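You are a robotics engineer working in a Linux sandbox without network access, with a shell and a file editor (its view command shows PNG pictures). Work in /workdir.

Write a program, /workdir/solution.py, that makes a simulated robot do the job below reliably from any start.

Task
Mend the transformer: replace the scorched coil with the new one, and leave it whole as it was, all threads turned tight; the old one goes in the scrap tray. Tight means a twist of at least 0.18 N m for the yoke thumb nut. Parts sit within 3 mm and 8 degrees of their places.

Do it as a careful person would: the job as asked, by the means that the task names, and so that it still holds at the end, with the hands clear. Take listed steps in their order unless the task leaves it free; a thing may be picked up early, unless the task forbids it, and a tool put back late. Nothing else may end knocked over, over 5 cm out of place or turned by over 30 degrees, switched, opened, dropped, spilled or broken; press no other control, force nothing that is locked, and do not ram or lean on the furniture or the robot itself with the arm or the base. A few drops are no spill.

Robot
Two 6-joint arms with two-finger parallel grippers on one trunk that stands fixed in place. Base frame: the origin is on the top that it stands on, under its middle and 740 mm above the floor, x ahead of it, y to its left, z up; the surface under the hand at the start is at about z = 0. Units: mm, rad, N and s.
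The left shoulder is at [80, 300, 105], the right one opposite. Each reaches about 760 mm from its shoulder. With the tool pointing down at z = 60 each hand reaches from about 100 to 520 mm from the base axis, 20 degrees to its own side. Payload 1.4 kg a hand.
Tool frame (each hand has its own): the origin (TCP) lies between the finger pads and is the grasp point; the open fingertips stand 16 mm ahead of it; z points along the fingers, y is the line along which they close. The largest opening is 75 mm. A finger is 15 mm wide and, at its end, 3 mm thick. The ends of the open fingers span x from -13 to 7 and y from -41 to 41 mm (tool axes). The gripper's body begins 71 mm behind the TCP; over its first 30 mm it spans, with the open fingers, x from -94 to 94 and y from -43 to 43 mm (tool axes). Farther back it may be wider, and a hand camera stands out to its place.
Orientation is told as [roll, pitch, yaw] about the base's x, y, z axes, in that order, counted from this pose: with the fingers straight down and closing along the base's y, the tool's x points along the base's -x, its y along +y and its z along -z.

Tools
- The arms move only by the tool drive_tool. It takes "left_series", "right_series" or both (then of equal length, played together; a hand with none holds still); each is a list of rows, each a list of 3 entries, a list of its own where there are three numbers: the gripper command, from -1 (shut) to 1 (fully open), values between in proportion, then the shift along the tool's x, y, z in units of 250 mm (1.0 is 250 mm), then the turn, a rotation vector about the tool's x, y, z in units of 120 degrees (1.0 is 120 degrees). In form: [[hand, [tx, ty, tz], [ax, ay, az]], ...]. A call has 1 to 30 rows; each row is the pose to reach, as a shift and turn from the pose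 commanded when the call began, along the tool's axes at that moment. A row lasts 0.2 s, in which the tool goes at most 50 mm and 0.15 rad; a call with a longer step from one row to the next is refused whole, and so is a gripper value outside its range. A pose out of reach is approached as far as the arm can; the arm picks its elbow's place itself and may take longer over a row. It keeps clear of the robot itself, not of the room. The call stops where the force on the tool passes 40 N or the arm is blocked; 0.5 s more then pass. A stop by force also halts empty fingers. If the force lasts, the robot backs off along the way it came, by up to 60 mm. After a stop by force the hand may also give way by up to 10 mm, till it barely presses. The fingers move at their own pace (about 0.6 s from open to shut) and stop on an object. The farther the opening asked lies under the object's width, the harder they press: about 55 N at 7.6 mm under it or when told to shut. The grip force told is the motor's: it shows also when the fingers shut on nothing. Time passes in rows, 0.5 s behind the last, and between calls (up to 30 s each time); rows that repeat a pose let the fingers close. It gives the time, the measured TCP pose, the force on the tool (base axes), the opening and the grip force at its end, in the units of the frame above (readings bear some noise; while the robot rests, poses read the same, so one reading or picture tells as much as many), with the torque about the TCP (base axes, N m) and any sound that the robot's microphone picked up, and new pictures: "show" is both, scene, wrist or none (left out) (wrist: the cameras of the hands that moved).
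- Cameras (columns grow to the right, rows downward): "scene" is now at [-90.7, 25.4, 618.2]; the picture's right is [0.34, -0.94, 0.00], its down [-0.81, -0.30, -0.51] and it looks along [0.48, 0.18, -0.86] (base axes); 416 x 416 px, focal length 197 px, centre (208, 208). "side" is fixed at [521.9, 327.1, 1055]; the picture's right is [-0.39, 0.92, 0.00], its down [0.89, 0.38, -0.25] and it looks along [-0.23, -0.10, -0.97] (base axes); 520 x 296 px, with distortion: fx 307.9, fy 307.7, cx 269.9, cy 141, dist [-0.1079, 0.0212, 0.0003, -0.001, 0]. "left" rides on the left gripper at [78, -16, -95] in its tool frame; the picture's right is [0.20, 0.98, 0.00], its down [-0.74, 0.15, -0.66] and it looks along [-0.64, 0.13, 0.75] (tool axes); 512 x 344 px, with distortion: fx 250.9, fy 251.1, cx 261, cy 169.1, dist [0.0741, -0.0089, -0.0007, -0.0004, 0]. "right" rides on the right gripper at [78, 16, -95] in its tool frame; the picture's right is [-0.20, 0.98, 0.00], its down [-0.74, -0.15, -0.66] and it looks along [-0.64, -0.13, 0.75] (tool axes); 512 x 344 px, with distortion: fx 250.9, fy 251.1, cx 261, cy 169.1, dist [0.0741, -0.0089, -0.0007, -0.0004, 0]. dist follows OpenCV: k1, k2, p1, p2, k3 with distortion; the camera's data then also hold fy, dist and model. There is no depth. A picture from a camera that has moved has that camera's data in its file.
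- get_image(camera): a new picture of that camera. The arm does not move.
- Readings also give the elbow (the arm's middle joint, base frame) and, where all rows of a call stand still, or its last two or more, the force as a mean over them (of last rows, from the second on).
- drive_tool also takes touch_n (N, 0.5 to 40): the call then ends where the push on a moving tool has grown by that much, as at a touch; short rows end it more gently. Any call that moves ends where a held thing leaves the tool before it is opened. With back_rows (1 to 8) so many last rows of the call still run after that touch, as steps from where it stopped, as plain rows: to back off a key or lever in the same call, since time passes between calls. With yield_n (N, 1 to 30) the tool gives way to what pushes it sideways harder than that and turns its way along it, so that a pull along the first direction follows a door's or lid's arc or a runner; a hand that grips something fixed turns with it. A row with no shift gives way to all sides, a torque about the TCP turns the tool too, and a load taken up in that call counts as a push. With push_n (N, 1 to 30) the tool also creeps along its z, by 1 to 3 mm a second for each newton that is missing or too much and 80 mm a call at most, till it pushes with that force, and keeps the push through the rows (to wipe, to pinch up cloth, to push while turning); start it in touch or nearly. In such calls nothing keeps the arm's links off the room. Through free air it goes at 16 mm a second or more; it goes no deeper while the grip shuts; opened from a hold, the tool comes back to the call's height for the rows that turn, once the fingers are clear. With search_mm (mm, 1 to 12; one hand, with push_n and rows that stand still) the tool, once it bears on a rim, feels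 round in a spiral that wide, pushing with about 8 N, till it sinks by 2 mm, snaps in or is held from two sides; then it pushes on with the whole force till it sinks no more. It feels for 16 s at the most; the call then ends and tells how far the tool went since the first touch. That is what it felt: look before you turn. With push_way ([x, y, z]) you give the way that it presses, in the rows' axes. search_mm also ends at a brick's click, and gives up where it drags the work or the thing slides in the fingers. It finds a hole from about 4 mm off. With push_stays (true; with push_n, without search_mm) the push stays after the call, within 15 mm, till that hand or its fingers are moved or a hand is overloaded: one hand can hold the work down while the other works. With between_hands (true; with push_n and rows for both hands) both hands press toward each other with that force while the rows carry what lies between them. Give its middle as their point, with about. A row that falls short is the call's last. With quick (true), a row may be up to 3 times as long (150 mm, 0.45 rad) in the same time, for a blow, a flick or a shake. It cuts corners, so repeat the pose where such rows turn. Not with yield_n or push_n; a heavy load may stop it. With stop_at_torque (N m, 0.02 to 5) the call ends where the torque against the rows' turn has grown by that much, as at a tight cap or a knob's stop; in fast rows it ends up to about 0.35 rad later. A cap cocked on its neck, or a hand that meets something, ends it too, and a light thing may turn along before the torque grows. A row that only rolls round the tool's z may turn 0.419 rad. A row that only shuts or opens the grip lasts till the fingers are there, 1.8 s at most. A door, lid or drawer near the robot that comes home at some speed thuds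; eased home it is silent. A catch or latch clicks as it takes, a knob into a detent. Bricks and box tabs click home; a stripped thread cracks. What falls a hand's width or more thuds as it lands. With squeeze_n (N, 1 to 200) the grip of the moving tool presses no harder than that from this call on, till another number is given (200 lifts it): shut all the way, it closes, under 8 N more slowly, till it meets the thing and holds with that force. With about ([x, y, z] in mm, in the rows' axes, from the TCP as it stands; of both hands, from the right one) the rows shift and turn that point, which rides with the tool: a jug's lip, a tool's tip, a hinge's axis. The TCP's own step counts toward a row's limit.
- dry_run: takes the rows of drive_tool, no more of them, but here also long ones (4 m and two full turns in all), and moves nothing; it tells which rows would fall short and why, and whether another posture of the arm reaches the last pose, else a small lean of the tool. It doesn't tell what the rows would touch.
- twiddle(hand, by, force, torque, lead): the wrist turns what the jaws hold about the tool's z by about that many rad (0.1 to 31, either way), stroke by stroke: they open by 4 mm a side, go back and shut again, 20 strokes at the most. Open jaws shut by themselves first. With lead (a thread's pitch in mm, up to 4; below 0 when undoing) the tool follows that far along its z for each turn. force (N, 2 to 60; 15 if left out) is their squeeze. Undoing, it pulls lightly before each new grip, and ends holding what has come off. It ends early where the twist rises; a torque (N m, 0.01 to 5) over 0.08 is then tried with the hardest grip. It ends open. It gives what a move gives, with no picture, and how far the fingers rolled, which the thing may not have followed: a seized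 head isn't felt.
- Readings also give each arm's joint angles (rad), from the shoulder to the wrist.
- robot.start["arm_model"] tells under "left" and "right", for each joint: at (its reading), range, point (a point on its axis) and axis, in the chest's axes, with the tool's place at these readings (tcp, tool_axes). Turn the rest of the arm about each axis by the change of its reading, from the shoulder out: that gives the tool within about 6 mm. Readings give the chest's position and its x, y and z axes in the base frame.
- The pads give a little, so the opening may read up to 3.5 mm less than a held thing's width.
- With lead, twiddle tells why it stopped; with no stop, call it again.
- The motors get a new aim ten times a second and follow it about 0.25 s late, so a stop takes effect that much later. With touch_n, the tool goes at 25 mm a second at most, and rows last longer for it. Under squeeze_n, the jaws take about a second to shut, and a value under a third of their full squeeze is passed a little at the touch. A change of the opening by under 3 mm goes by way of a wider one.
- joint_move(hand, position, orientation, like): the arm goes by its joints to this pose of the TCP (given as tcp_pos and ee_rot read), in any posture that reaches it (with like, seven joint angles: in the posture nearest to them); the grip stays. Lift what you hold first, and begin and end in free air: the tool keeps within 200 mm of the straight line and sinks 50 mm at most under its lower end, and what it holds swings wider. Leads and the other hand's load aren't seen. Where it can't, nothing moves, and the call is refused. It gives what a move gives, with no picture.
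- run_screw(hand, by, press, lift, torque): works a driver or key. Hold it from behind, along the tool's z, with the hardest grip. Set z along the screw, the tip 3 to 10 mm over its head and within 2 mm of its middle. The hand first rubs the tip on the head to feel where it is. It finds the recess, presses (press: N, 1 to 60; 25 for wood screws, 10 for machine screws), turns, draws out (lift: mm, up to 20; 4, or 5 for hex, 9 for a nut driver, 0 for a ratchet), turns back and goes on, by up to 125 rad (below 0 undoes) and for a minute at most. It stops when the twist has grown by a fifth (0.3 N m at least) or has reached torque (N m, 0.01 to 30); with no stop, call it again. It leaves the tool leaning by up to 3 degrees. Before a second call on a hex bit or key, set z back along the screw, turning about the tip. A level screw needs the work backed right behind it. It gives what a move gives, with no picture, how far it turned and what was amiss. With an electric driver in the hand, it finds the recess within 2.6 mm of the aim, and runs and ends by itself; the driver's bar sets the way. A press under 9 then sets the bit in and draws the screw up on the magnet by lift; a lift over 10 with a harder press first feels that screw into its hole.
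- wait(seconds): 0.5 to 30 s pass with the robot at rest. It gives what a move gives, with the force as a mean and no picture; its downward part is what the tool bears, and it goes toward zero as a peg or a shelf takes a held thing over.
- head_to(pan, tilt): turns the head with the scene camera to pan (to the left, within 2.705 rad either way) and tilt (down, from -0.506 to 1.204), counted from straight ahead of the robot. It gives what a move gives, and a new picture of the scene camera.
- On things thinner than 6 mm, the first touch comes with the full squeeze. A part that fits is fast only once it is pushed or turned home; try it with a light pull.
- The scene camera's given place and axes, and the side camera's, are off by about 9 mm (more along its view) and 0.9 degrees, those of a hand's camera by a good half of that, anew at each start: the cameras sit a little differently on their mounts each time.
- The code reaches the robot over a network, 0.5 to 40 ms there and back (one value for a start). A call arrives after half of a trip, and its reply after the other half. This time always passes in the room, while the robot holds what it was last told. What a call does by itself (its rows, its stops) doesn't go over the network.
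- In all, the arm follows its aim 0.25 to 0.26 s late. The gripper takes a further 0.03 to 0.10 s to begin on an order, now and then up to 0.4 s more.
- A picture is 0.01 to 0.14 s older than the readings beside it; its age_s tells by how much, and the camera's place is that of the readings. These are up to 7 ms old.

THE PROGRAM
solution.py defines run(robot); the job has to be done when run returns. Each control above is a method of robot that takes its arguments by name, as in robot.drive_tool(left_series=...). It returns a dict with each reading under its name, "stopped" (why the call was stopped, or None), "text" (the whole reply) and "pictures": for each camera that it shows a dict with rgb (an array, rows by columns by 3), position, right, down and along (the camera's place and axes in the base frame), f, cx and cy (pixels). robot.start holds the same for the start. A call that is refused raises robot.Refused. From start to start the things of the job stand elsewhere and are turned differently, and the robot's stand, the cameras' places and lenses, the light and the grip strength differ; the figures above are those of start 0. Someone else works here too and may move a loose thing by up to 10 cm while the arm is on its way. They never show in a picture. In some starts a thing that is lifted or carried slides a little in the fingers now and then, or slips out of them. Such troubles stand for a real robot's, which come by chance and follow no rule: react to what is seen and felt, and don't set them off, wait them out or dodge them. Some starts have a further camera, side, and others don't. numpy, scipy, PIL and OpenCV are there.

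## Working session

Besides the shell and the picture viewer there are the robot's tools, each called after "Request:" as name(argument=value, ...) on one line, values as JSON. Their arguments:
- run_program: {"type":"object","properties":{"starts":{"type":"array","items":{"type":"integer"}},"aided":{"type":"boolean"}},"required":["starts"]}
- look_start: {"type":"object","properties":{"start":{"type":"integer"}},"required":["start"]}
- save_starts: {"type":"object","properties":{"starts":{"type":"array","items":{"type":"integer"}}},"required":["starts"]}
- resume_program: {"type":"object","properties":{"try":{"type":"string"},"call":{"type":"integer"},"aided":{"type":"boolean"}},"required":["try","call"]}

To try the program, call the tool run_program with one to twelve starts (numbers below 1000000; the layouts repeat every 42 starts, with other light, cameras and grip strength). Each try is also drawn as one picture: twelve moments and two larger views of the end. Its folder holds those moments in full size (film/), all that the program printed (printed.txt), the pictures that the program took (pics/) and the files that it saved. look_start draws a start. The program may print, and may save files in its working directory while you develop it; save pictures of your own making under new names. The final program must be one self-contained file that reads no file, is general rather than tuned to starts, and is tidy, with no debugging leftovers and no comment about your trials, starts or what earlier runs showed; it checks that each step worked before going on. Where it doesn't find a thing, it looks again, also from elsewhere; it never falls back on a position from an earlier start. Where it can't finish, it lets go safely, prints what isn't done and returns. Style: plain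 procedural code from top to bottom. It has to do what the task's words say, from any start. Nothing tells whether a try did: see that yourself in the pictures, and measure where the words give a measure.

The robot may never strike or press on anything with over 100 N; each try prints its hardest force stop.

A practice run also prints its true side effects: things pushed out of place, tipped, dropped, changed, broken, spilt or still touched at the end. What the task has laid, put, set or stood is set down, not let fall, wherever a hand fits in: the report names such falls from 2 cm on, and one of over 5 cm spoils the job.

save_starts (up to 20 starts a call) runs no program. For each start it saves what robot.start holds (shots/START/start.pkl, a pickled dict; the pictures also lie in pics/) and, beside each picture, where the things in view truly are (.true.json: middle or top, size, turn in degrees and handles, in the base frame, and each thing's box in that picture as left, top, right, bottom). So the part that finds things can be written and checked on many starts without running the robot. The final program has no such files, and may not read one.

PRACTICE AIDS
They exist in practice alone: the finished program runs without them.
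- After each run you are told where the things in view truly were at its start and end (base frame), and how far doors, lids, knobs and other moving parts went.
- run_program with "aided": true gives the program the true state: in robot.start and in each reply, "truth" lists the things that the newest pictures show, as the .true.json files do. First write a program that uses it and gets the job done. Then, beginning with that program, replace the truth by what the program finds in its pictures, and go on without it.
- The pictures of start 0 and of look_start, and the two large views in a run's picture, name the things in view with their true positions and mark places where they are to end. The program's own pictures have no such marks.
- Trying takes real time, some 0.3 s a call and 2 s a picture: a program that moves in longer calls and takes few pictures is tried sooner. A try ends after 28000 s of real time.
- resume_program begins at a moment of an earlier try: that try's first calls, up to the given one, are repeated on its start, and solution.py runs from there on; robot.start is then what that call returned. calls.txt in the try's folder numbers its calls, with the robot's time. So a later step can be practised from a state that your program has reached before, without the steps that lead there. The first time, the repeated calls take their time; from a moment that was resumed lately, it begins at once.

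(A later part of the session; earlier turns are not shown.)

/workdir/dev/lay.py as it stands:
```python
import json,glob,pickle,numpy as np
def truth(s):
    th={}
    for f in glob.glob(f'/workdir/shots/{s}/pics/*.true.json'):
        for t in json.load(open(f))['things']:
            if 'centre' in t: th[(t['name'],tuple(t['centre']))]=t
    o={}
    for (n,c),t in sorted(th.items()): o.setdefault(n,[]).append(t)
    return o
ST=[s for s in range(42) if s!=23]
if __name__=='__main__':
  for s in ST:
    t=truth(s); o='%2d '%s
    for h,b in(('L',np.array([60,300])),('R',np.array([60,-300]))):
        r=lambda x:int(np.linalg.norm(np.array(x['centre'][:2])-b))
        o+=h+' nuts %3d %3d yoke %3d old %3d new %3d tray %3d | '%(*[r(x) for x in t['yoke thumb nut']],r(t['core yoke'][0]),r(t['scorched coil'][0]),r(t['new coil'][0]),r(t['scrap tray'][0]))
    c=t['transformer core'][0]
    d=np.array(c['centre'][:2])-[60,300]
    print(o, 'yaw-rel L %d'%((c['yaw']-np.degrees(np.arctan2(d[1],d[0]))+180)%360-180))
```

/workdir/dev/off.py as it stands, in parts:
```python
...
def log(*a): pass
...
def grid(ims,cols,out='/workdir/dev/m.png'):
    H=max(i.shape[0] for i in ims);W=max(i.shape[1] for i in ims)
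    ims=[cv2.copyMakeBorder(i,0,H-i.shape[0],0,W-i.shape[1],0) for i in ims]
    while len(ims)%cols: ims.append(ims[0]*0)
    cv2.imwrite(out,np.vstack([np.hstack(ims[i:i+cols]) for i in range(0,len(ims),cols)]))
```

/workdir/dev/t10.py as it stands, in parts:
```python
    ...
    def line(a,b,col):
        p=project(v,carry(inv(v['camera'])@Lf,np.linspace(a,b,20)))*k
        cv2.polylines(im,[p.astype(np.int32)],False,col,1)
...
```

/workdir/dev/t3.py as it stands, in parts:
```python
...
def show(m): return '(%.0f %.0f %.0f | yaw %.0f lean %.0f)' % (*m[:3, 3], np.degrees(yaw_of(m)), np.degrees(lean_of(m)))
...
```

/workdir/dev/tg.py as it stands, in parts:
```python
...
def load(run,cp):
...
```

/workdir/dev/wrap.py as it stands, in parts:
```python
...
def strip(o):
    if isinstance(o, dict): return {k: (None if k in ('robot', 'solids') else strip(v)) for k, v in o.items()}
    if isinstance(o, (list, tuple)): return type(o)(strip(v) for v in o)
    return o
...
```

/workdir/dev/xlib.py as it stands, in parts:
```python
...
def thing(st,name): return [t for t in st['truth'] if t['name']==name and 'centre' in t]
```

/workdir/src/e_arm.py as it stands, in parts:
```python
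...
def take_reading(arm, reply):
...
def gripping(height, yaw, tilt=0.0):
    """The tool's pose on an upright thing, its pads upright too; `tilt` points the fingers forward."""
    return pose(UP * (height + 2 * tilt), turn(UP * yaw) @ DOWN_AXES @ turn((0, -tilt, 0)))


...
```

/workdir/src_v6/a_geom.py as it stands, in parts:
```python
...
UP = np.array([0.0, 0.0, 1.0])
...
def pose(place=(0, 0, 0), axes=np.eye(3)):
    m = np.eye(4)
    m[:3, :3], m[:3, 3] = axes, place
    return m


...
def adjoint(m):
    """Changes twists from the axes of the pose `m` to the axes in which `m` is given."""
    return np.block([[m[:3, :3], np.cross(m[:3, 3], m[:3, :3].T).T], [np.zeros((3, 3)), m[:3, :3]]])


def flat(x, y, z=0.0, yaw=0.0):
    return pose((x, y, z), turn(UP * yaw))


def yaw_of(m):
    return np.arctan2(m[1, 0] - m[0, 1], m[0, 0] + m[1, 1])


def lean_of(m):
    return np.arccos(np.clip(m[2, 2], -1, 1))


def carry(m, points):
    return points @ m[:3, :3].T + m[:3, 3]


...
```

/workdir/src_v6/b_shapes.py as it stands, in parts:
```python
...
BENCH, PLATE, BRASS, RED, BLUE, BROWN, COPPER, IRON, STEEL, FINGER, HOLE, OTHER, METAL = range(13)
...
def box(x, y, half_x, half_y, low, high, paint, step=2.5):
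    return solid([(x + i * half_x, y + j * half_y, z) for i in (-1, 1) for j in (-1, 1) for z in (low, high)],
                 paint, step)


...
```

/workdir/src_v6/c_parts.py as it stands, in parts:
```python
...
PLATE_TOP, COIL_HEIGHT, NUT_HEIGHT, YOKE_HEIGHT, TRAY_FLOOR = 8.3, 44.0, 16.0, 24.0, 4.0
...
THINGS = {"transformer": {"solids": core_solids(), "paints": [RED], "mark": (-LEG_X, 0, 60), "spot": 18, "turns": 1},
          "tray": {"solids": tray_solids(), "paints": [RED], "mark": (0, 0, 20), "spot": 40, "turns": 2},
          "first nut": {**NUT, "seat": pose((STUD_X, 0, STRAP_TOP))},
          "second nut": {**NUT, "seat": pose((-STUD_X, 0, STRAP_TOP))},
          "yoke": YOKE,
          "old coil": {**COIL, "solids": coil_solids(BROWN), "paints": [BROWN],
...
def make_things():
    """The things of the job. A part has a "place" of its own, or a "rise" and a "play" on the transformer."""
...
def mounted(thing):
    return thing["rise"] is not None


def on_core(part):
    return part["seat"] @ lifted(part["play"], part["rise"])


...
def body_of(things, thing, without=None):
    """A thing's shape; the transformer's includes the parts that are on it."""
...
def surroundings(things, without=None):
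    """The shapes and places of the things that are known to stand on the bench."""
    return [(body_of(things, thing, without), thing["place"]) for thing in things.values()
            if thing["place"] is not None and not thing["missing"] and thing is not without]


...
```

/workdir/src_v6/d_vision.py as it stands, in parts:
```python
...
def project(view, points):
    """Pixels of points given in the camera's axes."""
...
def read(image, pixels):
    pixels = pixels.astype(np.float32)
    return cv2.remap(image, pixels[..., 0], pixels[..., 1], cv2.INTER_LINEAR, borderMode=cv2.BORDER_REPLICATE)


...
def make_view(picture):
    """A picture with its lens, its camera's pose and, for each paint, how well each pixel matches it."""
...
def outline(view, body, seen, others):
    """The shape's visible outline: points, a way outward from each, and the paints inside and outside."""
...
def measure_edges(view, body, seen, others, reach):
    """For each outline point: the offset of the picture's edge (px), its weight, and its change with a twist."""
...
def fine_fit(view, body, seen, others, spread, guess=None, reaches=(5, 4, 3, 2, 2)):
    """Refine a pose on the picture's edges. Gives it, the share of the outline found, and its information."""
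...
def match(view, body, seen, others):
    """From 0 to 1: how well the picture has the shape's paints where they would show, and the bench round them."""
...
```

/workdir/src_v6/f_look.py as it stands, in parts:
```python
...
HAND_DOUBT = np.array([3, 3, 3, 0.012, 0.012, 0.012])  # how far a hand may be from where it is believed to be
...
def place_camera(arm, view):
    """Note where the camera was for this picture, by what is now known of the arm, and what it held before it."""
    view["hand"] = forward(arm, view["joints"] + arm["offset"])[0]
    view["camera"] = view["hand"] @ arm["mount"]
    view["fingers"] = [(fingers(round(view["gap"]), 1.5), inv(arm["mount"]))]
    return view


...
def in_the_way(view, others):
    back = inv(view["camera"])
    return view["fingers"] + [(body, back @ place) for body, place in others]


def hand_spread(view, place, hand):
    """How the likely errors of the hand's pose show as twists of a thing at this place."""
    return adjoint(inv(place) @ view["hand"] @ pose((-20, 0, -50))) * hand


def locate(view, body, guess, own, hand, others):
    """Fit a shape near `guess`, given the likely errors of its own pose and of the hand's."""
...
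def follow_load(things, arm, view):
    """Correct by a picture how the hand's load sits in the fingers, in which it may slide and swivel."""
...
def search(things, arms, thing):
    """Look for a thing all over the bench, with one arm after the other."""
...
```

```bash
cd /workdir; cat > dev/nutviews.py <<'E'
"""collect the views with a nut in hand over the transformer -> /tmp/nv.pkl"""
exec(open('/workdir/dev/off.py').read())
import re
OUT = []
for run in sorted(glob.glob('runs/04[2-9]_*') + glob.glob('runs/03[56]_*')):
    if not os.path.exists(run + '/log.pkl'): continue
    L = {e['n']: e for e in pickle.load(open(run + '/log.pkl', 'rb'))}
    cps = sorted(int(re.findall(r'cp_(\d+)', f)[0]) for f in glob.glob(run + '/cp_*.pkl'))
    n = None; step = None; lines = open(run + '/log.txt').read().split('\n'); count = {}
    for i, l in enumerate(lines):
        m = re.match(r'#(\d+) ', l)
        if m: n = int(m.group(1))
        if l.startswith('STEP'): step = l
        m = re.match(r'\s+on thing \[(.*) \| (.*)\]', l)
        if m and 'screw_on' in step and 'watch transformer' in lines[i - 2]:
            on = np.array(list(map(float, m.group(1).split()))); rot = np.array(list(map(float, m.group(2).split())))
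            tr = L[n]['r'].get('truth', [])
            core = [t for t in tr if t['name'] == 'transformer core' and 'centre' in t]
            nuts = [t for t in tr if t['name'] == 'yoke thumb nut' and 'centre' in t and t['centre'][2] > 105]
            if not core or not nuts: continue
            c = flat(*core[0]['centre'][:2], 0, np.radians(core[0]['yaw']))
            t = min((carry(inv(c), np.array(t['centre'], float)) - UP * 8 for t in nuts), key=lambda p: norm(p - on))
            cp = max(k for k in cps if k < n)
            count[step] = count.get(step, 0) + 1
            if count[step] > 5: continue
            off = np.array(list(map(float, lines[i - 2].split('[')[-1].strip(' ]').split()))) / 1000
            pl = re.search(r'\((.*) \| yaw (\S+) lean', lines[i - 2])
            OUT.append(dict(run=run, n=n, cp=cp, on=on, rot=rot, true=t, reply=L[n]['r'], offset=off, step=step,
                            place=flat(*map(float, pl.group(1).split()), np.radians(float(pl.group(2))))))
pickle.dump(OUT, open('/tmp/nv.pkl', 'wb'))
import itertools
for k, g in itertools.groupby(OUT, key=lambda o: (o['run'], o['step'])):
    g = list(g); e = np.array([o['on'] - o['true'] for o in g])[1:]
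    print(k[0][5:], k[1][16:22], 'yaw %6.1f' % g[-1]['rot'][2], 'err', e.mean(0), 'sd', e.std(0))
E
python3 dev/nutviews.py
```

```text
035_start44 first  yaw    0.0 err [ 1.07  2.72 -2.68] sd [0.29 0.53 1.14]
035_start44 second yaw   -0.1 err [-0.68 -0.58 -0.2 ] sd [0.17 0.32 0.23]
035_start47 first  yaw  120.2 err [-0.05  0.88 -1.3 ] sd [0.25 0.19 0.31]
035_start47 second yaw    0.0 err [-1.37  3.15 -2.25] sd [0.35 0.33 0.5 ]
035_start54 first  yaw -120.0 err [-0.06 -0.4  -0.95] sd [0.11 0.59 0.21]
035_start54 second yaw    0.1 err [-0.08 -0.17 -0.05] sd [0.13 0.95 0.15]
035_start58 first  yaw  149.9 err [-0.5   1.85 -1.1 ] sd [0.38 0.33 0.31]
035_start58 second yaw   -0.2 err [-0.64  0.15 -0.98] sd [0.36 0.33 0.19]
035_start76 first  yaw   90.2 err [ 1.93 -0.59  0.22] sd [0.19 0.11 0.36]
035_start76 second yaw    0.0 err [ 0.05  1.28 -1.95] sd [0.2  0.42 0.23]
036_start104 first  yaw   -0.3 err [ 1.02  0.39 -1.5 ] sd [0.25 0.17 0.16]
036_start104 second yaw  120.3 err [-0.73 -0.98 -0.38] sd [0.23 0.33 0.19]
036_start109 first  yaw   -0.2 err [-0.04  0.43 -0.98] sd [0.31 0.33 0.22]
036_start109 second yaw -120.2 err [ 0.13 -0.33 -1.63] sd [0.33 0.42 0.23]
036_start116 first  yaw   -0.3 err [ 1.58 -0.04 -0.78] sd [0.22 0.24 0.45]
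036_start116 second yaw   -0.0 err [-1.5   2.16 -1.33] sd [0.34 0.08 0.39]
036_start125 first  yaw    0.0 err [-0.52  0.03  0.4 ] sd [0.11 0.2  0.25]
036_start125 second yaw    0.1 err [-1.2   0.55 -0.4 ] sd [0.21 0.09 0.12]
036_start93 first  yaw    0.1 err [-0.29  0.67 -0.23] sd [0.13 0.13 0.13]
036_start93 second yaw  120.1 err [-0.31 -2.12 -1.83] sd [0.32 0.46 0.55]
036_start95 first  yaw  149.6 err [-0.67 -0.88 -2.63] sd [0.3  0.32 0.13]
036_start95 second yaw   -0.3 err [-0.13  0.18 -0.83] sd [0.31 0.45 0.26]
042_start172 first  yaw    0.1 err [-0.04  1.41 -1.18] sd [0.37 0.38 0.15]
042_start172 second yaw   60.1 err [-0.29 -0.02 -1.35] sd [0.11 0.39 0.27]
042_start174 first  yaw -120.1 err [ 2.16 -2.13 -5.  ] sd [0.08 0.27 0.31]
042_start174 second yaw   89.8 err [-0.12 -0.56  0.45] sd [0.2  0.17 0.11]
042_start183 first  yaw  -60.2 err [-0.56  0.02 -0.25] sd [0.22 0.21 0.17]
042_start183 second yaw   90.3 err [-0.52  1.17 -1.57] sd [0.14 0.26 0.19]
042_start197 first  yaw  -30.1 err [-0.08  0.96 -1.07] sd [0.25 0.17 0.19]
042_start197 second yaw   89.6 err [-0.71  0.59 -0.23] sd [0.22 0.14 0.19]
042_start199 first  yaw   30.0 err [-0.14  0.17 -0.95] sd [0.34 0.25 0.22]
042_start199 second yaw   59.9 err [ 0.24  0.2  -1.15] sd [0.33 0.33 0.11]
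042_start206 first  yaw  -59.9 err [ 0.72  1.85 -1.83] sd [0.1  0.32 0.26]
042_start206 second yaw   90.3 err [-1.44 -2.18 -2.28] sd [0.25 0.28 0.41]
043_start213 first  yaw  -29.8 err [ 1.49  1.33 -1.03] sd [0.31 0.58 0.92]
043_start213 second yaw  149.8 err [-0.76 -0.66 -1.78] sd [0.36 0.04 0.28]
043_start218 first  yaw   60.1 err [-0.75 -0.42  0.57] sd [0.09 0.47 0.31]
043_start218 second yaw  120.1 err [-0.82 -0.13  0.02] sd [0.29 0.43 0.64]
043_start220 first  yaw  -60.0 err [ 0.41 -0.21 -0.17] sd [0.14 0.23 0.43]
043_start220 second yaw   30.0 err [-0.04 -0.19  0.1 ] sd [0.23 0.28 0.29]
043_start223 first  yaw   90.0 err [ 1.56 -1.66 -2.38] sd [0.3  0.38 0.4 ]
043_start223 second yaw  -90.0 err [-0.69  0.41 -0.95] sd [0.14 0.28 0.22]
043_start228 first  yaw  -29.5 err [ 1.79  1.53 -0.93] sd [0.35 0.59 0.55]
043_start228 second yaw   89.9 err [ 0.21 -0.78 -0.35] sd [0.23 0.59 0.33]
043_start231 first  yaw   30.1 err [-1.59 -1.84  1.52] sd [0.32 0.22 0.18]
043_start231 second yaw  119.8 err [-0.95  0.25 -1.28] sd [0.15 0.15 0.08]
044_start234 first  yaw  -59.9 err [ 1.07  4.22 -4.72] sd [0.06 0.32 0.37]
044_start236 first  yaw  -59.9 err [ 1.16  1.79 -1.45] sd [0.24 0.29 0.3 ]
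044_start236 second yaw -179.1 err [-1.65 -1.62 -1.93] sd [0.21 0.15 0.18]
044_start237 first  yaw  -90.1 err [ 1.8  -0.13 -3.3 ] sd [0.22 0.26 0.24]
044_start237 second yaw    0.3 err [-0.59  0.95 -0.45] sd [0.29 0.36 0.18]
044_start238 first  yaw  -60.1 err [ 0.03  2.69 -3.45] sd [0.13 0.16 0.15]
044_start238 second yaw   60.1 err [ 0.31 -0.95 -0.55] sd [0.16 0.17 0.3 ]
044_start240 first  yaw    0.1 err [ 0.94  0.57 -1.08] sd [0.31 0.12 0.16]
044_start240 second yaw  119.7 err [-0.03 -1.3  -0.9 ] sd [0.44 0.3  0.35]
044_start243 first  yaw   30.0 err [0.31 0.7  0.1 ] sd [0.35 0.09 0.21]
044_start243 second yaw   89.9 err [-0.5   0.03 -1.68] sd [0.32 0.25 0.08]
```

```bash
cd /workdir; cat > dev/nv.py <<'E'
exec(open('/workdir/dev/off.py').read())
def cases(pick=(1, 3)):
    out = []; CP = {}
    import itertools
    for k, g in itertools.groupby(pickle.load(open('/tmp/nv.pkl', 'rb')), key=lambda o: (o['run'], o['step'])):
        g = list(g)
        for i in pick:
            if i >= len(g): continue
            o = g[i]
            key = (o['run'], o['cp'])
            if key not in CP:
                th, arms, _ = pickle.load(open('%s/cp_%d.pkl' % key, 'rb')); a = arms[0]
                CP[key] = ({n: {f: t.get(f) for f in ('place', 'rise', 'play', 'missing', 'fallen')} for n, t in th.items()}, {f: a[f] for f in a if f not in ('views', 'mate', 'crowding', 'load')})
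            th, a = CP[key]; a = dict(a); a['mate'] = {}; a['offset'] = o['offset']; take_reading(a, o['reply'])
            pic = o['reply']['pictures'][a['name']]
            out.append(dict(o, reply=None, pic=pic, arm=a, th=th, i=i))
    return out
def setup(c):
    things = make_things()
    for n, t in c['th'].items(): things[n].update({k: v for k, v in t.items() if v is not None or k in ('place', 'rise')})
    nut = things['first nut' if 'first' in c['step'] else 'second nut']; nut['place'] = None
    a = c['arm']; view = make_view(c['pic']); view.update(joints=a['joints'], gap=a['gap']); place_camera(a, view)
    return things, nut, a, view
if __name__ == '__main__':
    C = cases()
    for c in C:
        things, nut, a, view = setup(c)
        seized = inv(gripping(20, 0, 0)); best = None
        for tilt in np.arange(-0.4, 0.45, 0.1):
            g = gripping(20, 0, tilt); lean = lean_of(a['pose'] @ inv(g))
            if best is None or lean < best[0]: best = (lean, inv(g))
        a['load'] = dict(thing=nut, seized=best[1], in_hand=best[1])
        follow_load(things, a, view); follow_load(things, a, view)
        c['in_hand'] = a['load']['in_hand']; a['load'] = None
    pickle.dump(C, open('/tmp/nvc.pkl', 'wb')); print(len(C))
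E
time python3 dev/nv.py; nproc
cat > dev/nve.py <<'E'
__name__ = 'x'; exec(open('/workdir/dev/nv.py').read())
C = pickle.load(open('/tmp/nvc.pkl', 'rb'))
def one(c):
    things, nut, a, view = setup(c); core = things['transformer']
    held = a['pose'] @ c['in_hand']
    body = body_of(things, core)
    guess = flat(*c['place'][:2, 3], 0, yaw_of(c['place']))
    own = np.array([1, 1, 0, 0, 0, 0.5 / body["size"][0]])
    place, found, info = locate(view, body, guess, own, HAND_DOUBT, surroundings(things, core) + [(nut['body'], held)])
    return (inv(place) @ held)[:3, 3] - c['true'], found, place
def evaluate(label, verbose=False):
    from multiprocessing import Pool
    with Pool(4) as p: R = p.map(one, C)
    E = np.array([r[0] for r in R]); lat = norm(E[:, :2], axis=1)
    if verbose:
        for c, r in zip(C, R): print(c['run'][5:], c['step'][16:22], c['i'], r[0], (c['on'] - c['true']), round(r[1], 2))
    print(label, 'z mean %.2f sd %.2f worst %.1f | lat rms %.2f p90 %.2f max %.1f | found %.2f min %.2f' % (E[:, 2].mean(), E[:, 2].std(), np.abs(E[:, 2]).max(), np.sqrt((lat ** 2).mean()), np.percentile(lat, 90), lat.max(), np.mean([r[1] for r in R]), np.min([r[1] for r in R])))
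    return R
E
cat > /tmp/r1.py <<'E'
exec(open('/workdir/dev/nve.py').read())
evaluate('base', True)
E
time python3 /tmp/r1.py | tail -40
```

```text
114
2
real	0m31.738s
user	0m29.953s
sys	0m0.662s
Traceback (most recent call last):
  File "/tmp/r1.py", line 2, in <module>
    evaluate('base', True)
    ~~~~~~~~^^^^^^^^^^^^^^
  File "<string>", line 13, in evaluate
_pickle.PicklingError: Can't pickle <function one at 0x7faced197880>: import of module 'x' failed

real	0m0.658s
user	0m0.742s
sys	0m0.092s
```

```bash
cd /workdir; cat > dev/nve.py <<'E'
exec(open('/workdir/dev/nv.py').read().split("if __name__")[0])
C = pickle.load(open('/tmp/nvc.pkl', 'rb'))
VIEWS = {}
def get(k):
    c = C[k]; things = make_things()
    for n, t in c['th'].items(): things[n].update({f: v for f, v in t.items() if v is not None or f in ('place', 'rise')})
    nut = things['first nut' if 'first' in c['step'] else 'second nut']; nut['place'] = None
    a = c['arm']
    if k not in VIEWS:
        view = make_view(c['pic']); view['paint'] = view['paint'].astype(np.float16); view.update(joints=a['joints'], gap=a['gap']); VIEWS[k] = place_camera(a, view)
    view = dict(VIEWS[k]); view['paint'] = view['paint'].astype(np.float32)
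    return c, things, nut, a, view
def one(k):
    c, things, nut, a, view = get(k); core = things['transformer']
    held = a['pose'] @ c['in_hand']
    body = body_of(things, core)
    guess = flat(*c['place'][:2, 3], 0, yaw_of(c['place']))
    own = np.array([1, 1, 0, 0, 0, 0.5 / body["size"][0]])
    others = surroundings(things, core) + [(nut['body'], held)]
    if 'fit' not in c:
        place, found, info = locate(view, body, guess, own, HAND_DOUBT, others); c['fit'] = place
    else:
        spread = np.c_[np.diag(own), hand_spread(view, guess, HAND_DOUBT)]
        spread = np.linalg.cholesky(spread @ spread.T + 1e-10 * np.eye(6)); back = inv(view['camera'])
        seen, found, info = fine_fit(view, body, back @ c['fit'], in_the_way(view, others), spread, back @ guess)
        place = view['camera'] @ seen
    return (inv(place) @ held)[:3, 3] - c['true'], found, place
def evaluate(label, verbose=False):
    R = [one(k) for k in range(len(C))]
    E = np.array([r[0] for r in R]); lat = norm(E[:, :2], axis=1)
    if verbose:
        for c, r in zip(C, R): print(c['run'][5:], c['step'][16:22], c['i'], r[0], (c['on'] - c['true']), round(r[1], 2))
    print(label, 'z mean %.2f sd %.2f worst %.1f | lat rms %.2f p90 %.2f max %.1f | found %.2f min %.2f' % (E[:, 2].mean(), E[:, 2].std(), np.abs(E[:, 2]).max(), np.sqrt((lat ** 2).mean()), np.percentile(lat, 90), lat.max(), np.mean([r[1] for r in R]), np.min([r[1] for r in R])), flush=True)
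    return R
E
cat > /tmp/r1.py <<'E'
exec(open('/workdir/dev/nve.py').read())
evaluate('base', True)
pickle.dump(C, open('/tmp/nvc.pkl', 'wb'))
t = time.time(); evaluate('again'); print(time.time() - t)
E
time python3 /tmp/r1.py | tail -32
```

```text
043_start228 first  3 [0.81 0.61 0.68] [ 1.39  1.08 -0.3 ] 0.77
043_start228 second 1 [ 1.5  -1.23 -0.24] [-0.17 -1.46 -0.9 ] 0.71
043_start228 second 3 [ 0.48 -0.2  -0.22] [ 0.24 -0.24 -0.3 ] 0.85
043_start231 first  1 [-2.02 -1.99  1.39] [-1.67 -1.94  1.3 ] 0.76
043_start231 first  3 [-1.74 -1.95  1.82] [-1.3  -1.64  1.5 ] 0.83
043_start231 second 1 [-1.14 -0.01 -1.64] [-1.01  0.02 -1.3 ] 0.84
043_start231 second 3 [-1.22  0.19 -1.56] [-1.1   0.22 -1.2 ] 0.8
044_start234 first  1 [ 1.06  1.45 -0.32] [ 1.16  3.91 -4.1 ] 0.88
044_start234 first  3 [ 1.14  1.72 -0.6 ] [ 1.07  4.49 -4.8 ] 0.88
044_start236 first  1 [0.76 0.31 0.28] [ 1.35  1.7  -1.5 ] 0.84
044_start236 first  3 [ 0.64  0.93 -0.67] [ 0.98  1.42 -1.3 ] 0.83
044_start236 second 1 [-1.37 -1.73 -2.07] [-1.39 -1.64 -1.8 ] 0.89
044_start236 second 3 [-0.98 -2.46 -3.4 ] [-1.66 -1.55 -2.1 ] 0.85
044_start237 first  1 [ 1.22 -0.43 -3.2 ] [ 1.68 -0.48 -3.5 ] 0.9
044_start237 first  3 [ 1.13 -0.17 -3.3 ] [ 1.54 -0.14 -3.5 ] 0.87
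044_start237 second 1 [ 0.2   1.46 -0.42] [-1.04  1.44 -0.4 ] 0.82
044_start237 second 3 [ 0.4   1.07 -0.34] [-0.44  1.02 -0.5 ] 0.87
044_start238 first  1 [ 0.19  1.9  -2.01] [ 0.26  2.94 -3.7 ] 0.81
044_start238 first  3 [ 0.09  1.64 -1.81] [-0.05  2.61 -3.3 ] 0.81
044_start238 second 1 [ 0.24 -0.44 -0.64] [ 0.14 -0.94 -1.  ] 0.97
044_start238 second 3 [ 0.68 -0.43  0.12] [ 0.51 -0.76 -0.2 ] 0.97
044_start240 first  1 [ 1.33  0.59 -0.67] [ 1.32  0.67 -0.8 ] 0.89
044_start240 first  3 [ 0.85  0.24 -0.91] [ 0.94  0.46 -1.1 ] 0.9
044_start240 second 1 [-0.17 -1.02 -1.27] [-0.02 -1.13 -0.5 ] 0.91
044_start240 second 3 [ 0.24 -1.11 -0.9 ] [ 0.33 -1.76 -1.3 ] 0.92
044_start243 first  1 [-0.11  0.94 -0.  ] [-0.09  0.84  0.2 ] 0.88
044_start243 first  3 [ 0.64  0.74 -0.22] [ 0.71  0.62 -0.1 ] 0.89
044_start243 second 1 [-0.72  0.21 -0.94] [-0.73 -0.31 -1.6 ] 0.96
044_start243 second 3 [-0.17  0.29 -1.41] [-0.19 -0.02 -1.8 ] 0.95
base z mean -0.77 sd 1.14 worst 3.6 | lat rms 1.34 p90 2.06 max 3.3 | found 0.86 min 0.68
again z mean -0.78 sd 1.14 worst 3.7 | lat rms 1.34 p90 2.03 max 3.3 | found 0.86 min 0.69
10.791552305221558
real	1m0.917s
user	1m46.242s
sys	0m1.921s
```

```bash
cd /workdir; cat > /tmp/r2.py <<'E'
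exec(open('/workdir/dev/nve.py').read())
E = np.array([c['on'] - c['true'] for c in C]); lat = norm(E[:, :2], axis=1)
print('online z mean %.2f sd %.2f worst %.1f | lat rms %.2f p90 %.2f max %.1f' % (E[:, 2].mean(), E[:, 2].std(), np.abs(E[:, 2]).max(), np.sqrt((lat ** 2).mean()), np.percentile(lat, 90), lat.max()))
H = HAND_DOUBT.copy()
for f in (0.3, 5):
    HAND_DOUBT = H * f; R = evaluate('doubt x%.1f' % f)
for c, r in zip(C, R):
    if abs(r[0][2]) > 2.5: print(c['run'][5:], c['step'][16:22], c['i'], r[0], (c['on'] - c['true']), round(r[1], 2), show(r[2]))
E
time python3 /tmp/r2.py
```

```text
online z mean -1.15 sd 1.24 worst 5.3 | lat rms 1.67 p90 2.61 max 4.6
doubt x0.3 z mean -0.77 sd 1.10 worst 3.1 | lat rms 1.44 p90 2.25 max 3.7 | found 0.83 min 0.61
doubt x5.0 z mean -0.95 sd 1.64 worst 7.1 | lat rms 1.71 p90 2.80 max 4.9 | found 0.87 min 0.72
035_start47 second 1 [-1.84  3.73 -3.48] [-1.83  3.16 -2.8 ] 0.85 (210.5 104.9 -1.5 | yaw -65.9 lean 1.1)
035_start76 first  3 [-0.02  0.54 -2.55] [ 2.24 -0.54  0.1 ] 0.79 (181.4 106.6 1.6 | yaw -147.2 lean 0.5)
036_start109 second 1 [ 1.31 -0.31 -3.03] [ 0.65 -0.84 -2.  ] 0.86 (247.4 97.8 -1.0 | yaw -177.8 lean 0.6)
036_start93 first  1 [-0.25 -2.4   3.24] [-0.45  0.47 -0.1 ] 0.92 (300.2 99.1 -5.1 | yaw -158.8 lean 1.5)
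036_start93 second 1 [-0.09 -3.51 -2.83] [ 0.02 -2.6  -2.5 ] 0.98 (301.1 102.2 -1.0 | yaw -159.5 lean 1.3)
042_start174 first  1 [ 2.61 -3.81 -7.09] [ 2.21 -2.56 -5.3 ] 0.81 (317.7 200.4 4.6 | yaw 150.6 lean 0.9)
042_start206 second 1 [-1.97 -3.15 -4.61] [-1.38 -2.06 -1.9 ] 0.87 (340.0 174.0 0.8 | yaw -150.8 lean 1.8)
042_start206 second 3 [-0.05 -4.11 -5.09] [-1.35 -2.29 -2.4 ] 0.81 (339.4 175.0 3.2 | yaw -150.0 lean 0.3)
043_start223 first  3 [ 1.14 -2.44 -3.04] [ 1.23 -1.66 -2.7 ] 0.83 (316.8 188.8 1.1 | yaw 166.0 lean 2.2)
044_start234 first  1 [ 1.21  4.51 -4.95] [ 1.16  3.91 -4.1 ] 0.83 (324.1 172.8 4.0 | yaw -168.2 lean 1.4)
044_start234 first  3 [ 1.09  4.82 -5.18] [ 1.07  4.49 -4.8 ] 0.84 (323.6 172.0 3.5 | yaw -168.3 lean 1.6)
044_start236 second 3 [-0.94 -3.78 -5.15] [-1.66 -1.55 -2.1 ] 0.86 (316.7 180.5 2.8 | yaw -151.6 lean 1.1)
044_start237 first  1 [ 1.8  -0.44 -3.57] [ 1.68 -0.48 -3.5 ] 0.89 (242.9 169.3 2.3 | yaw -115.9 lean 0.7)
044_start237 first  3 [ 1.58 -0.19 -3.63] [ 1.54 -0.14 -3.5 ] 0.87 (243.0 167.9 1.9 | yaw -116.0 lean 0.7)
044_start238 first  3 [-0.02  3.11 -4.  ] [-0.05  2.61 -3.3 ] 0.81 (327.2 202.5 2.7 | yaw -171.8 lean 0.6)
real	0m38.741s
user	1m6.677s
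sys	0m0.844s
```

```bash
cd /workdir; cat > /tmp/r3.py <<'E'
exec(open('/workdir/dev/nve.py').read())
def constrained(k):
    c, things, nut, a, view = get(k); core = things['transformer']; held = a['pose'] @ c['in_hand']
    body = body_of(things, core); others = in_the_way(view, surroundings(things, core) + [(nut['body'], held)]); back = inv(view['camera'])
    place = c['fit']; err = (inv(place) @ held)[:3, 3] - c['true']
    ray = inv(place)[:3, :3] @ (held[:3, 3] - view['camera'][:3, 3]); ray /= norm(ray)
    guess = place @ pose(ray * (err[2] / ray[2]))
    # free: rotations about the nut's place and shifts across the ray
    ad = adjoint(pose(c['true'])); side = np.linalg.svd(ray[None])[2][1:]
    spread = ad @ np.c_[np.r_[side.T * 3, np.zeros((3, 2))], np.r_[ray * 0.01, 0, 0, 0], np.r_[np.zeros((3, 3)), np.eye(3) * 0.03]]
    seen, found, _ = fine_fit(view, body, back @ guess, others, spread)
    return c, view, body, seen, others, found
def pic(k):
    c, view, body, seen, others, found = constrained(k)
    pts, outw, inner, outer = outline(view, body, seen, others); off, merit, _ = measure_edges(view, body, seen, others, 3)
    z = 2; im = cv2.resize((255 * (view['rgb'][:, :, ::-1] / 255.) ** 0.7).astype(np.uint8), None, fx=z, fy=z, interpolation=cv2.INTER_CUBIC)
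    p = project(view, carry(seen, pts)); q = project(view, carry(seen, pts + outw)) - p; q /= norm(q, axis=1)[:, None]
    for u, d, o, m in zip((p + .5) * z - .5, q, off, merit):
        if m > 0.1: cv2.line(im, tuple(np.rint(u * 4).astype(int)), tuple(np.rint((u + d * o * 14) * 4).astype(int)), (0, 255, 255) if o > 0 else (255, 0, 255), 1, cv2.LINE_AA, 2)
    cv2.putText(im, '%s %s %.2f' % (c['run'][5:], c['step'][16:22], found), (10, 670), 0, 0.8, (255, 255, 255), 2)
    return im[:480]
if __name__ == '__main__':
    ks = [k for k, c in enumerate(C) if (c['run'][9:], c['step'][16:21], c['i']) in [('start234', 'first', 3), ('start174', 'first', 1), ('start206', 'secon', 3), ('start237', 'first', 3)]]
    grid([pic(k) for k in ks], 2)
E
cp /tmp/r3.py dev/nvr.py; python3 /tmp/r3.py
```

```text
(no output)
```

View /workdir/dev/m.png

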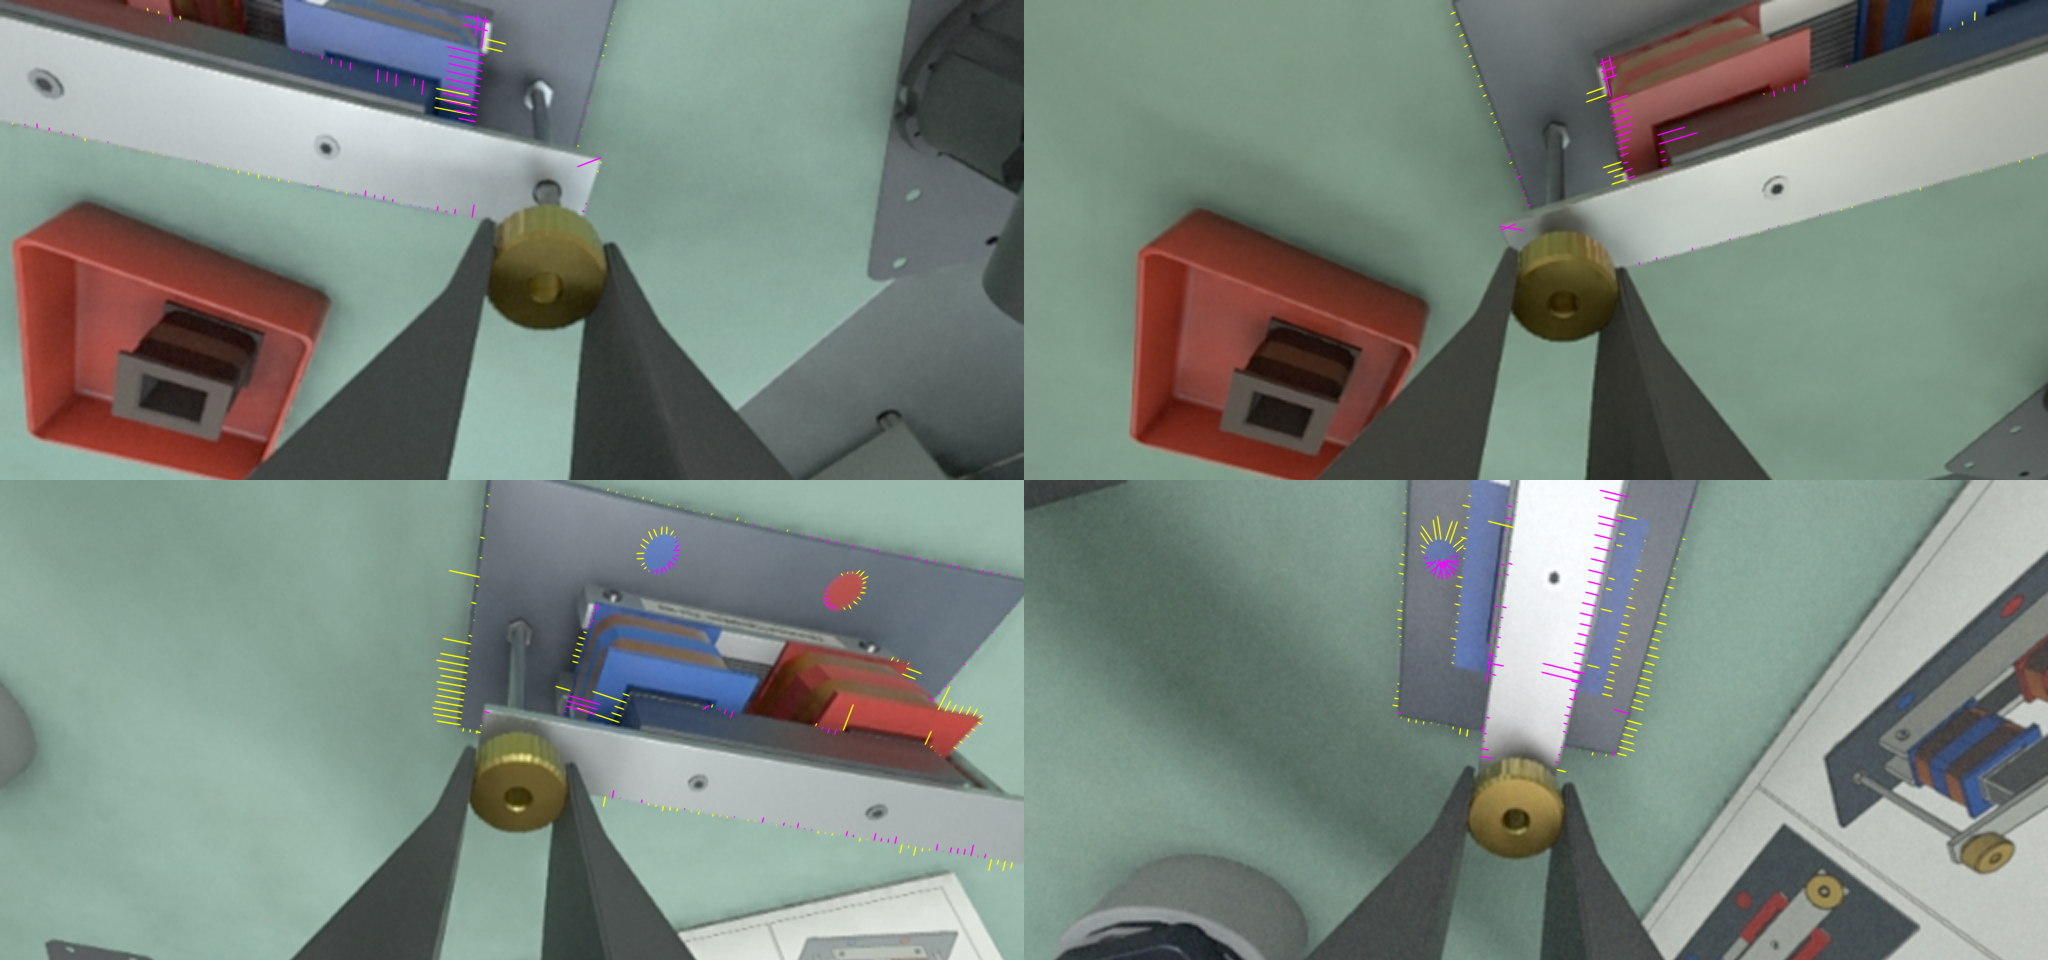

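```bash
cd /workdir; cat > /tmp/r4.py <<'E'
exec(open('/workdir/dev/nve.py').read())
H = HAND_DOUBT.copy()
def both(label):
    global HAND_DOUBT
    for f in (1, 5):
        HAND_DOUBT = H * f; evaluate('%s x%d' % (label, f))
def strap(side_paint, half=11.9, length=100):
    low, top = YOKE_HEIGHT - 4, YOKE_HEIGHT
    THINGS['yoke']['solids'] = [box(0, 0, length, half, top - 0.4, top, STEEL), box(0, 0, length, half, low, top - 0.4, side_paint, 30), box(0, 0, 53.2, 14, 0, low, IRON)]
body0 = body_of
def with_dots(things, thing, without=None):
    b = body0(things, thing, without)
    if thing['name'] == 'transformer' and mounted(things['yoke']): b['dots'] = carry(on_core(things['yoke']), things['yoke']['body']['dots'])
    return b
which = sys.argv[1]
if which == 'a':
    strap(BENCH); both('bench side')
    strap(IRON); both('iron side')
else:
    body_of = with_dots; both('dots')
    strap(BENCH); both('dots + bench side')
E
export OMP_NUM_THREADS=1 OPENBLAS_NUM_THREADS=1; (python3 /tmp/r4.py a > /tmp/a.txt 2>&1 &) ; python3 /tmp/r4.py b; sleep 2; cat /tmp/a.txt
```

```text
dots x1 z mean -0.99 sd 0.99 worst 3.7 | lat rms 1.31 p90 1.95 max 3.7 | found 0.86 min 0.65
dots x5 z mean -0.75 sd 1.29 worst 3.6 | lat rms 1.44 p90 2.26 max 3.6 | found 0.86 min 0.66
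dots + bench side x1 z mean -0.89 sd 0.99 worst 3.8 | lat rms 1.29 p90 1.88 max 3.6 | found 0.87 min 0.74
dots + bench side x5 z mean -0.88 sd 1.13 worst 4.1 | lat rms 1.34 p90 2.00 max 3.2 | found 0.87 min 0.75
bench side x1 z mean -0.27 sd 1.07 worst 3.3 | lat rms 1.13 p90 1.57 max 3.2 | found 0.87 min 0.73
bench side x5 z mean -0.37 sd 1.25 worst 3.6 | lat rms 1.32 p90 2.04 max 3.0 | found 0.88 min 0.74
iron side x1 z mean -0.24 sd 1.07 worst 3.3 | lat rms 1.15 p90 1.64 max 3.2 | found 0.88 min 0.73
iron side x5 z mean -0.38 sd 1.25 worst 3.6 | lat rms 1.32 p90 2.03 max 3.0 | found 0.88 min 0.75
```

```bash
cd /workdir; cat > /tmp/r5.py <<'E'
exec(open('/workdir/dev/nvr.py').read().split("if __name__ ==")[0])
from collections import defaultdict
low, top = YOKE_HEIGHT - 4, YOKE_HEIGHT
THINGS['yoke']['solids'] = [box(0, 0, 100, 11.9, top - 0.4, top, STEEL), box(0, 0, 100, 11.9, low, top - 0.4, IRON, 30), box(0, 0, 53.2, 14, 0, low, IRON)]
G = defaultdict(list); names = 'BENCH PLATE BRASS RED BLUE BROWN COPPER IRON STEEL FINGER HOLE OTHER METAL'.split()
for k in range(len(C)):
    c, view, body, seen, others, found = constrained(k)
    pts, outw, inner, outer = outline(view, body, seen, others); off, merit, _ = measure_edges(view, body, seen, others, 3)
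    g = defaultdict(list)
    for p, o, i, j, f, m in zip(pts, outw, inner, outer, off, merit):
        if m < 0.15: continue
        if names[i] == 'PLATE': key = ('plate', 'end' if abs(p[0]) > 109 else 'side', 'top' if p[2] > 8 else 'bottom' if p[2] < 0.1 else 'corner')
        elif p[2] < 9: key = ('disc', names[i], 'x+' if p[0] - np.sign(p[0]) * 39 > 4.5 else 'x-' if p[0] - np.sign(p[0]) * 39 < -4.5 else 'y+' if p[1] > -40 else 'y-')
        elif names[i] == 'STEEL': key = ('strap', 'end' if abs(p[0]) > 99.9 else 'side', names[j])
        elif names[i] == 'IRON': key = ('iron', round(p[2] / 4) * 4, names[j])
        elif names[i] == 'BRASS': key = ('nut',)
        else: key = (names[i], round(p[2] / 4) * 4, 'y' if abs(p[1]) > 23.5 and abs(o[1]) > abs(o[0]) else 'x', names[j])
        g[key].append((f * norm(o), f))
    for key, v in g.items():
        if len(v) >= 3: G[key].append((*np.median(v, 0), len(v)))
for key in sorted(G, key=str):
    v = np.array(G[key])
    if len(v) >= 8: print(key, 'views', len(v), 'pts %.0f' % v[:, 2].mean(), 'mm %.2f sd %.2f' % (np.median(v[:, 0]), v[:, 0].std()), 'px %.2f' % np.median(v[:, 1]))
E
export OMP_NUM_THREADS=1 OPENBLAS_NUM_THREADS=1; python3 /tmp/r5.py
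```

```text
('BLUE', 32, 'x', 'PLATE') views 25 pts 14 mm -0.12 sd 0.66 px -0.15
('BLUE', 36, 'x', 'PLATE') views 9 pts 4 mm -0.82 sd 0.50 px -1.13
('BLUE', 76, 'x', 'PLATE') views 22 pts 9 mm -0.01 sd 0.46 px -0.01
('BLUE', 76, 'y', 'PLATE') views 14 pts 21 mm 0.10 sd 0.37 px 0.16
('RED', 32, 'x', 'PLATE') views 11 pts 17 mm -0.79 sd 0.52 px -1.08
('RED', 32, 'y', 'PLATE') views 50 pts 4 mm -0.12 sd 0.42 px -0.13
('RED', 36, 'x', 'PLATE') views 25 pts 4 mm -0.39 sd 0.52 px -0.54
('RED', 76, 'x', 'BENCH') views 25 pts 5 mm 0.16 sd 0.20 px 0.23
('RED', 76, 'x', 'PLATE') views 43 pts 8 mm 0.01 sd 0.30 px 0.01
('RED', 76, 'y', 'BENCH') views 25 pts 8 mm 0.19 sd 0.35 px 0.28
('RED', 76, 'y', 'PLATE') views 32 pts 12 mm 0.04 sd 0.20 px 0.07
('disc', 'BLUE', 'x+') views 31 pts 6 mm 0.20 sd 0.49 px 0.27
('disc', 'BLUE', 'x-') views 28 pts 6 mm -0.28 sd 0.46 px -0.34
('disc', 'BLUE', 'y+') views 33 pts 6 mm -0.06 sd 0.32 px -0.06
('disc', 'BLUE', 'y-') views 30 pts 6 mm -0.12 sd 0.30 px -0.13
('disc', 'RED', 'x+') views 30 pts 6 mm -0.12 sd 0.26 px -0.14
('disc', 'RED', 'x-') views 32 pts 6 mm 0.22 sd 0.28 px 0.23
('disc', 'RED', 'y+') views 33 pts 6 mm 0.07 sd 0.27 px 0.08
('disc', 'RED', 'y-') views 35 pts 6 mm 0.02 sd 0.32 px 0.02
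('iron', 80, 'BLUE') views 68 pts 9 mm 0.11 sd 0.50 px 0.17
('iron', 80, 'RED') views 91 pts 11 mm 0.09 sd 0.38 px 0.16
('plate', 'end', 'bottom') views 18 pts 27 mm 0.19 sd 0.41 px 0.22
('plate', 'end', 'corner') views 11 pts 4 mm 0.34 sd 0.24 px 0.39
('plate', 'end', 'top') views 111 pts 21 mm 0.03 sd 0.24 px 0.03
('plate', 'side', 'bottom') views 45 pts 27 mm 0.01 sd 0.13 px 0.01
('plate', 'side', 'top') views 50 pts 35 mm 0.16 sd 0.38 px 0.19
('strap', 'end', 'BENCH') views 55 pts 6 mm 0.01 sd 0.46 px 0.02
('strap', 'end', 'IRON') views 12 pts 8 mm 0.03 sd 0.54 px 0.05
('strap', 'end', 'PLATE') views 13 pts 5 mm 0.02 sd 0.47 px 0.03
('strap', 'side', 'BENCH') views 112 pts 36 mm -0.04 sd 0.22 px -0.06
('strap', 'side', 'IRON') views 108 pts 41 mm -0.02 sd 0.08 px -0.04
('strap', 'side', 'PLATE') views 22 pts 9 mm -0.02 sd 0.09 px -0.04
('strap', 'side', 'RED') views 8 pts 14 mm 0.06 sd 0.11 px 0.08
```

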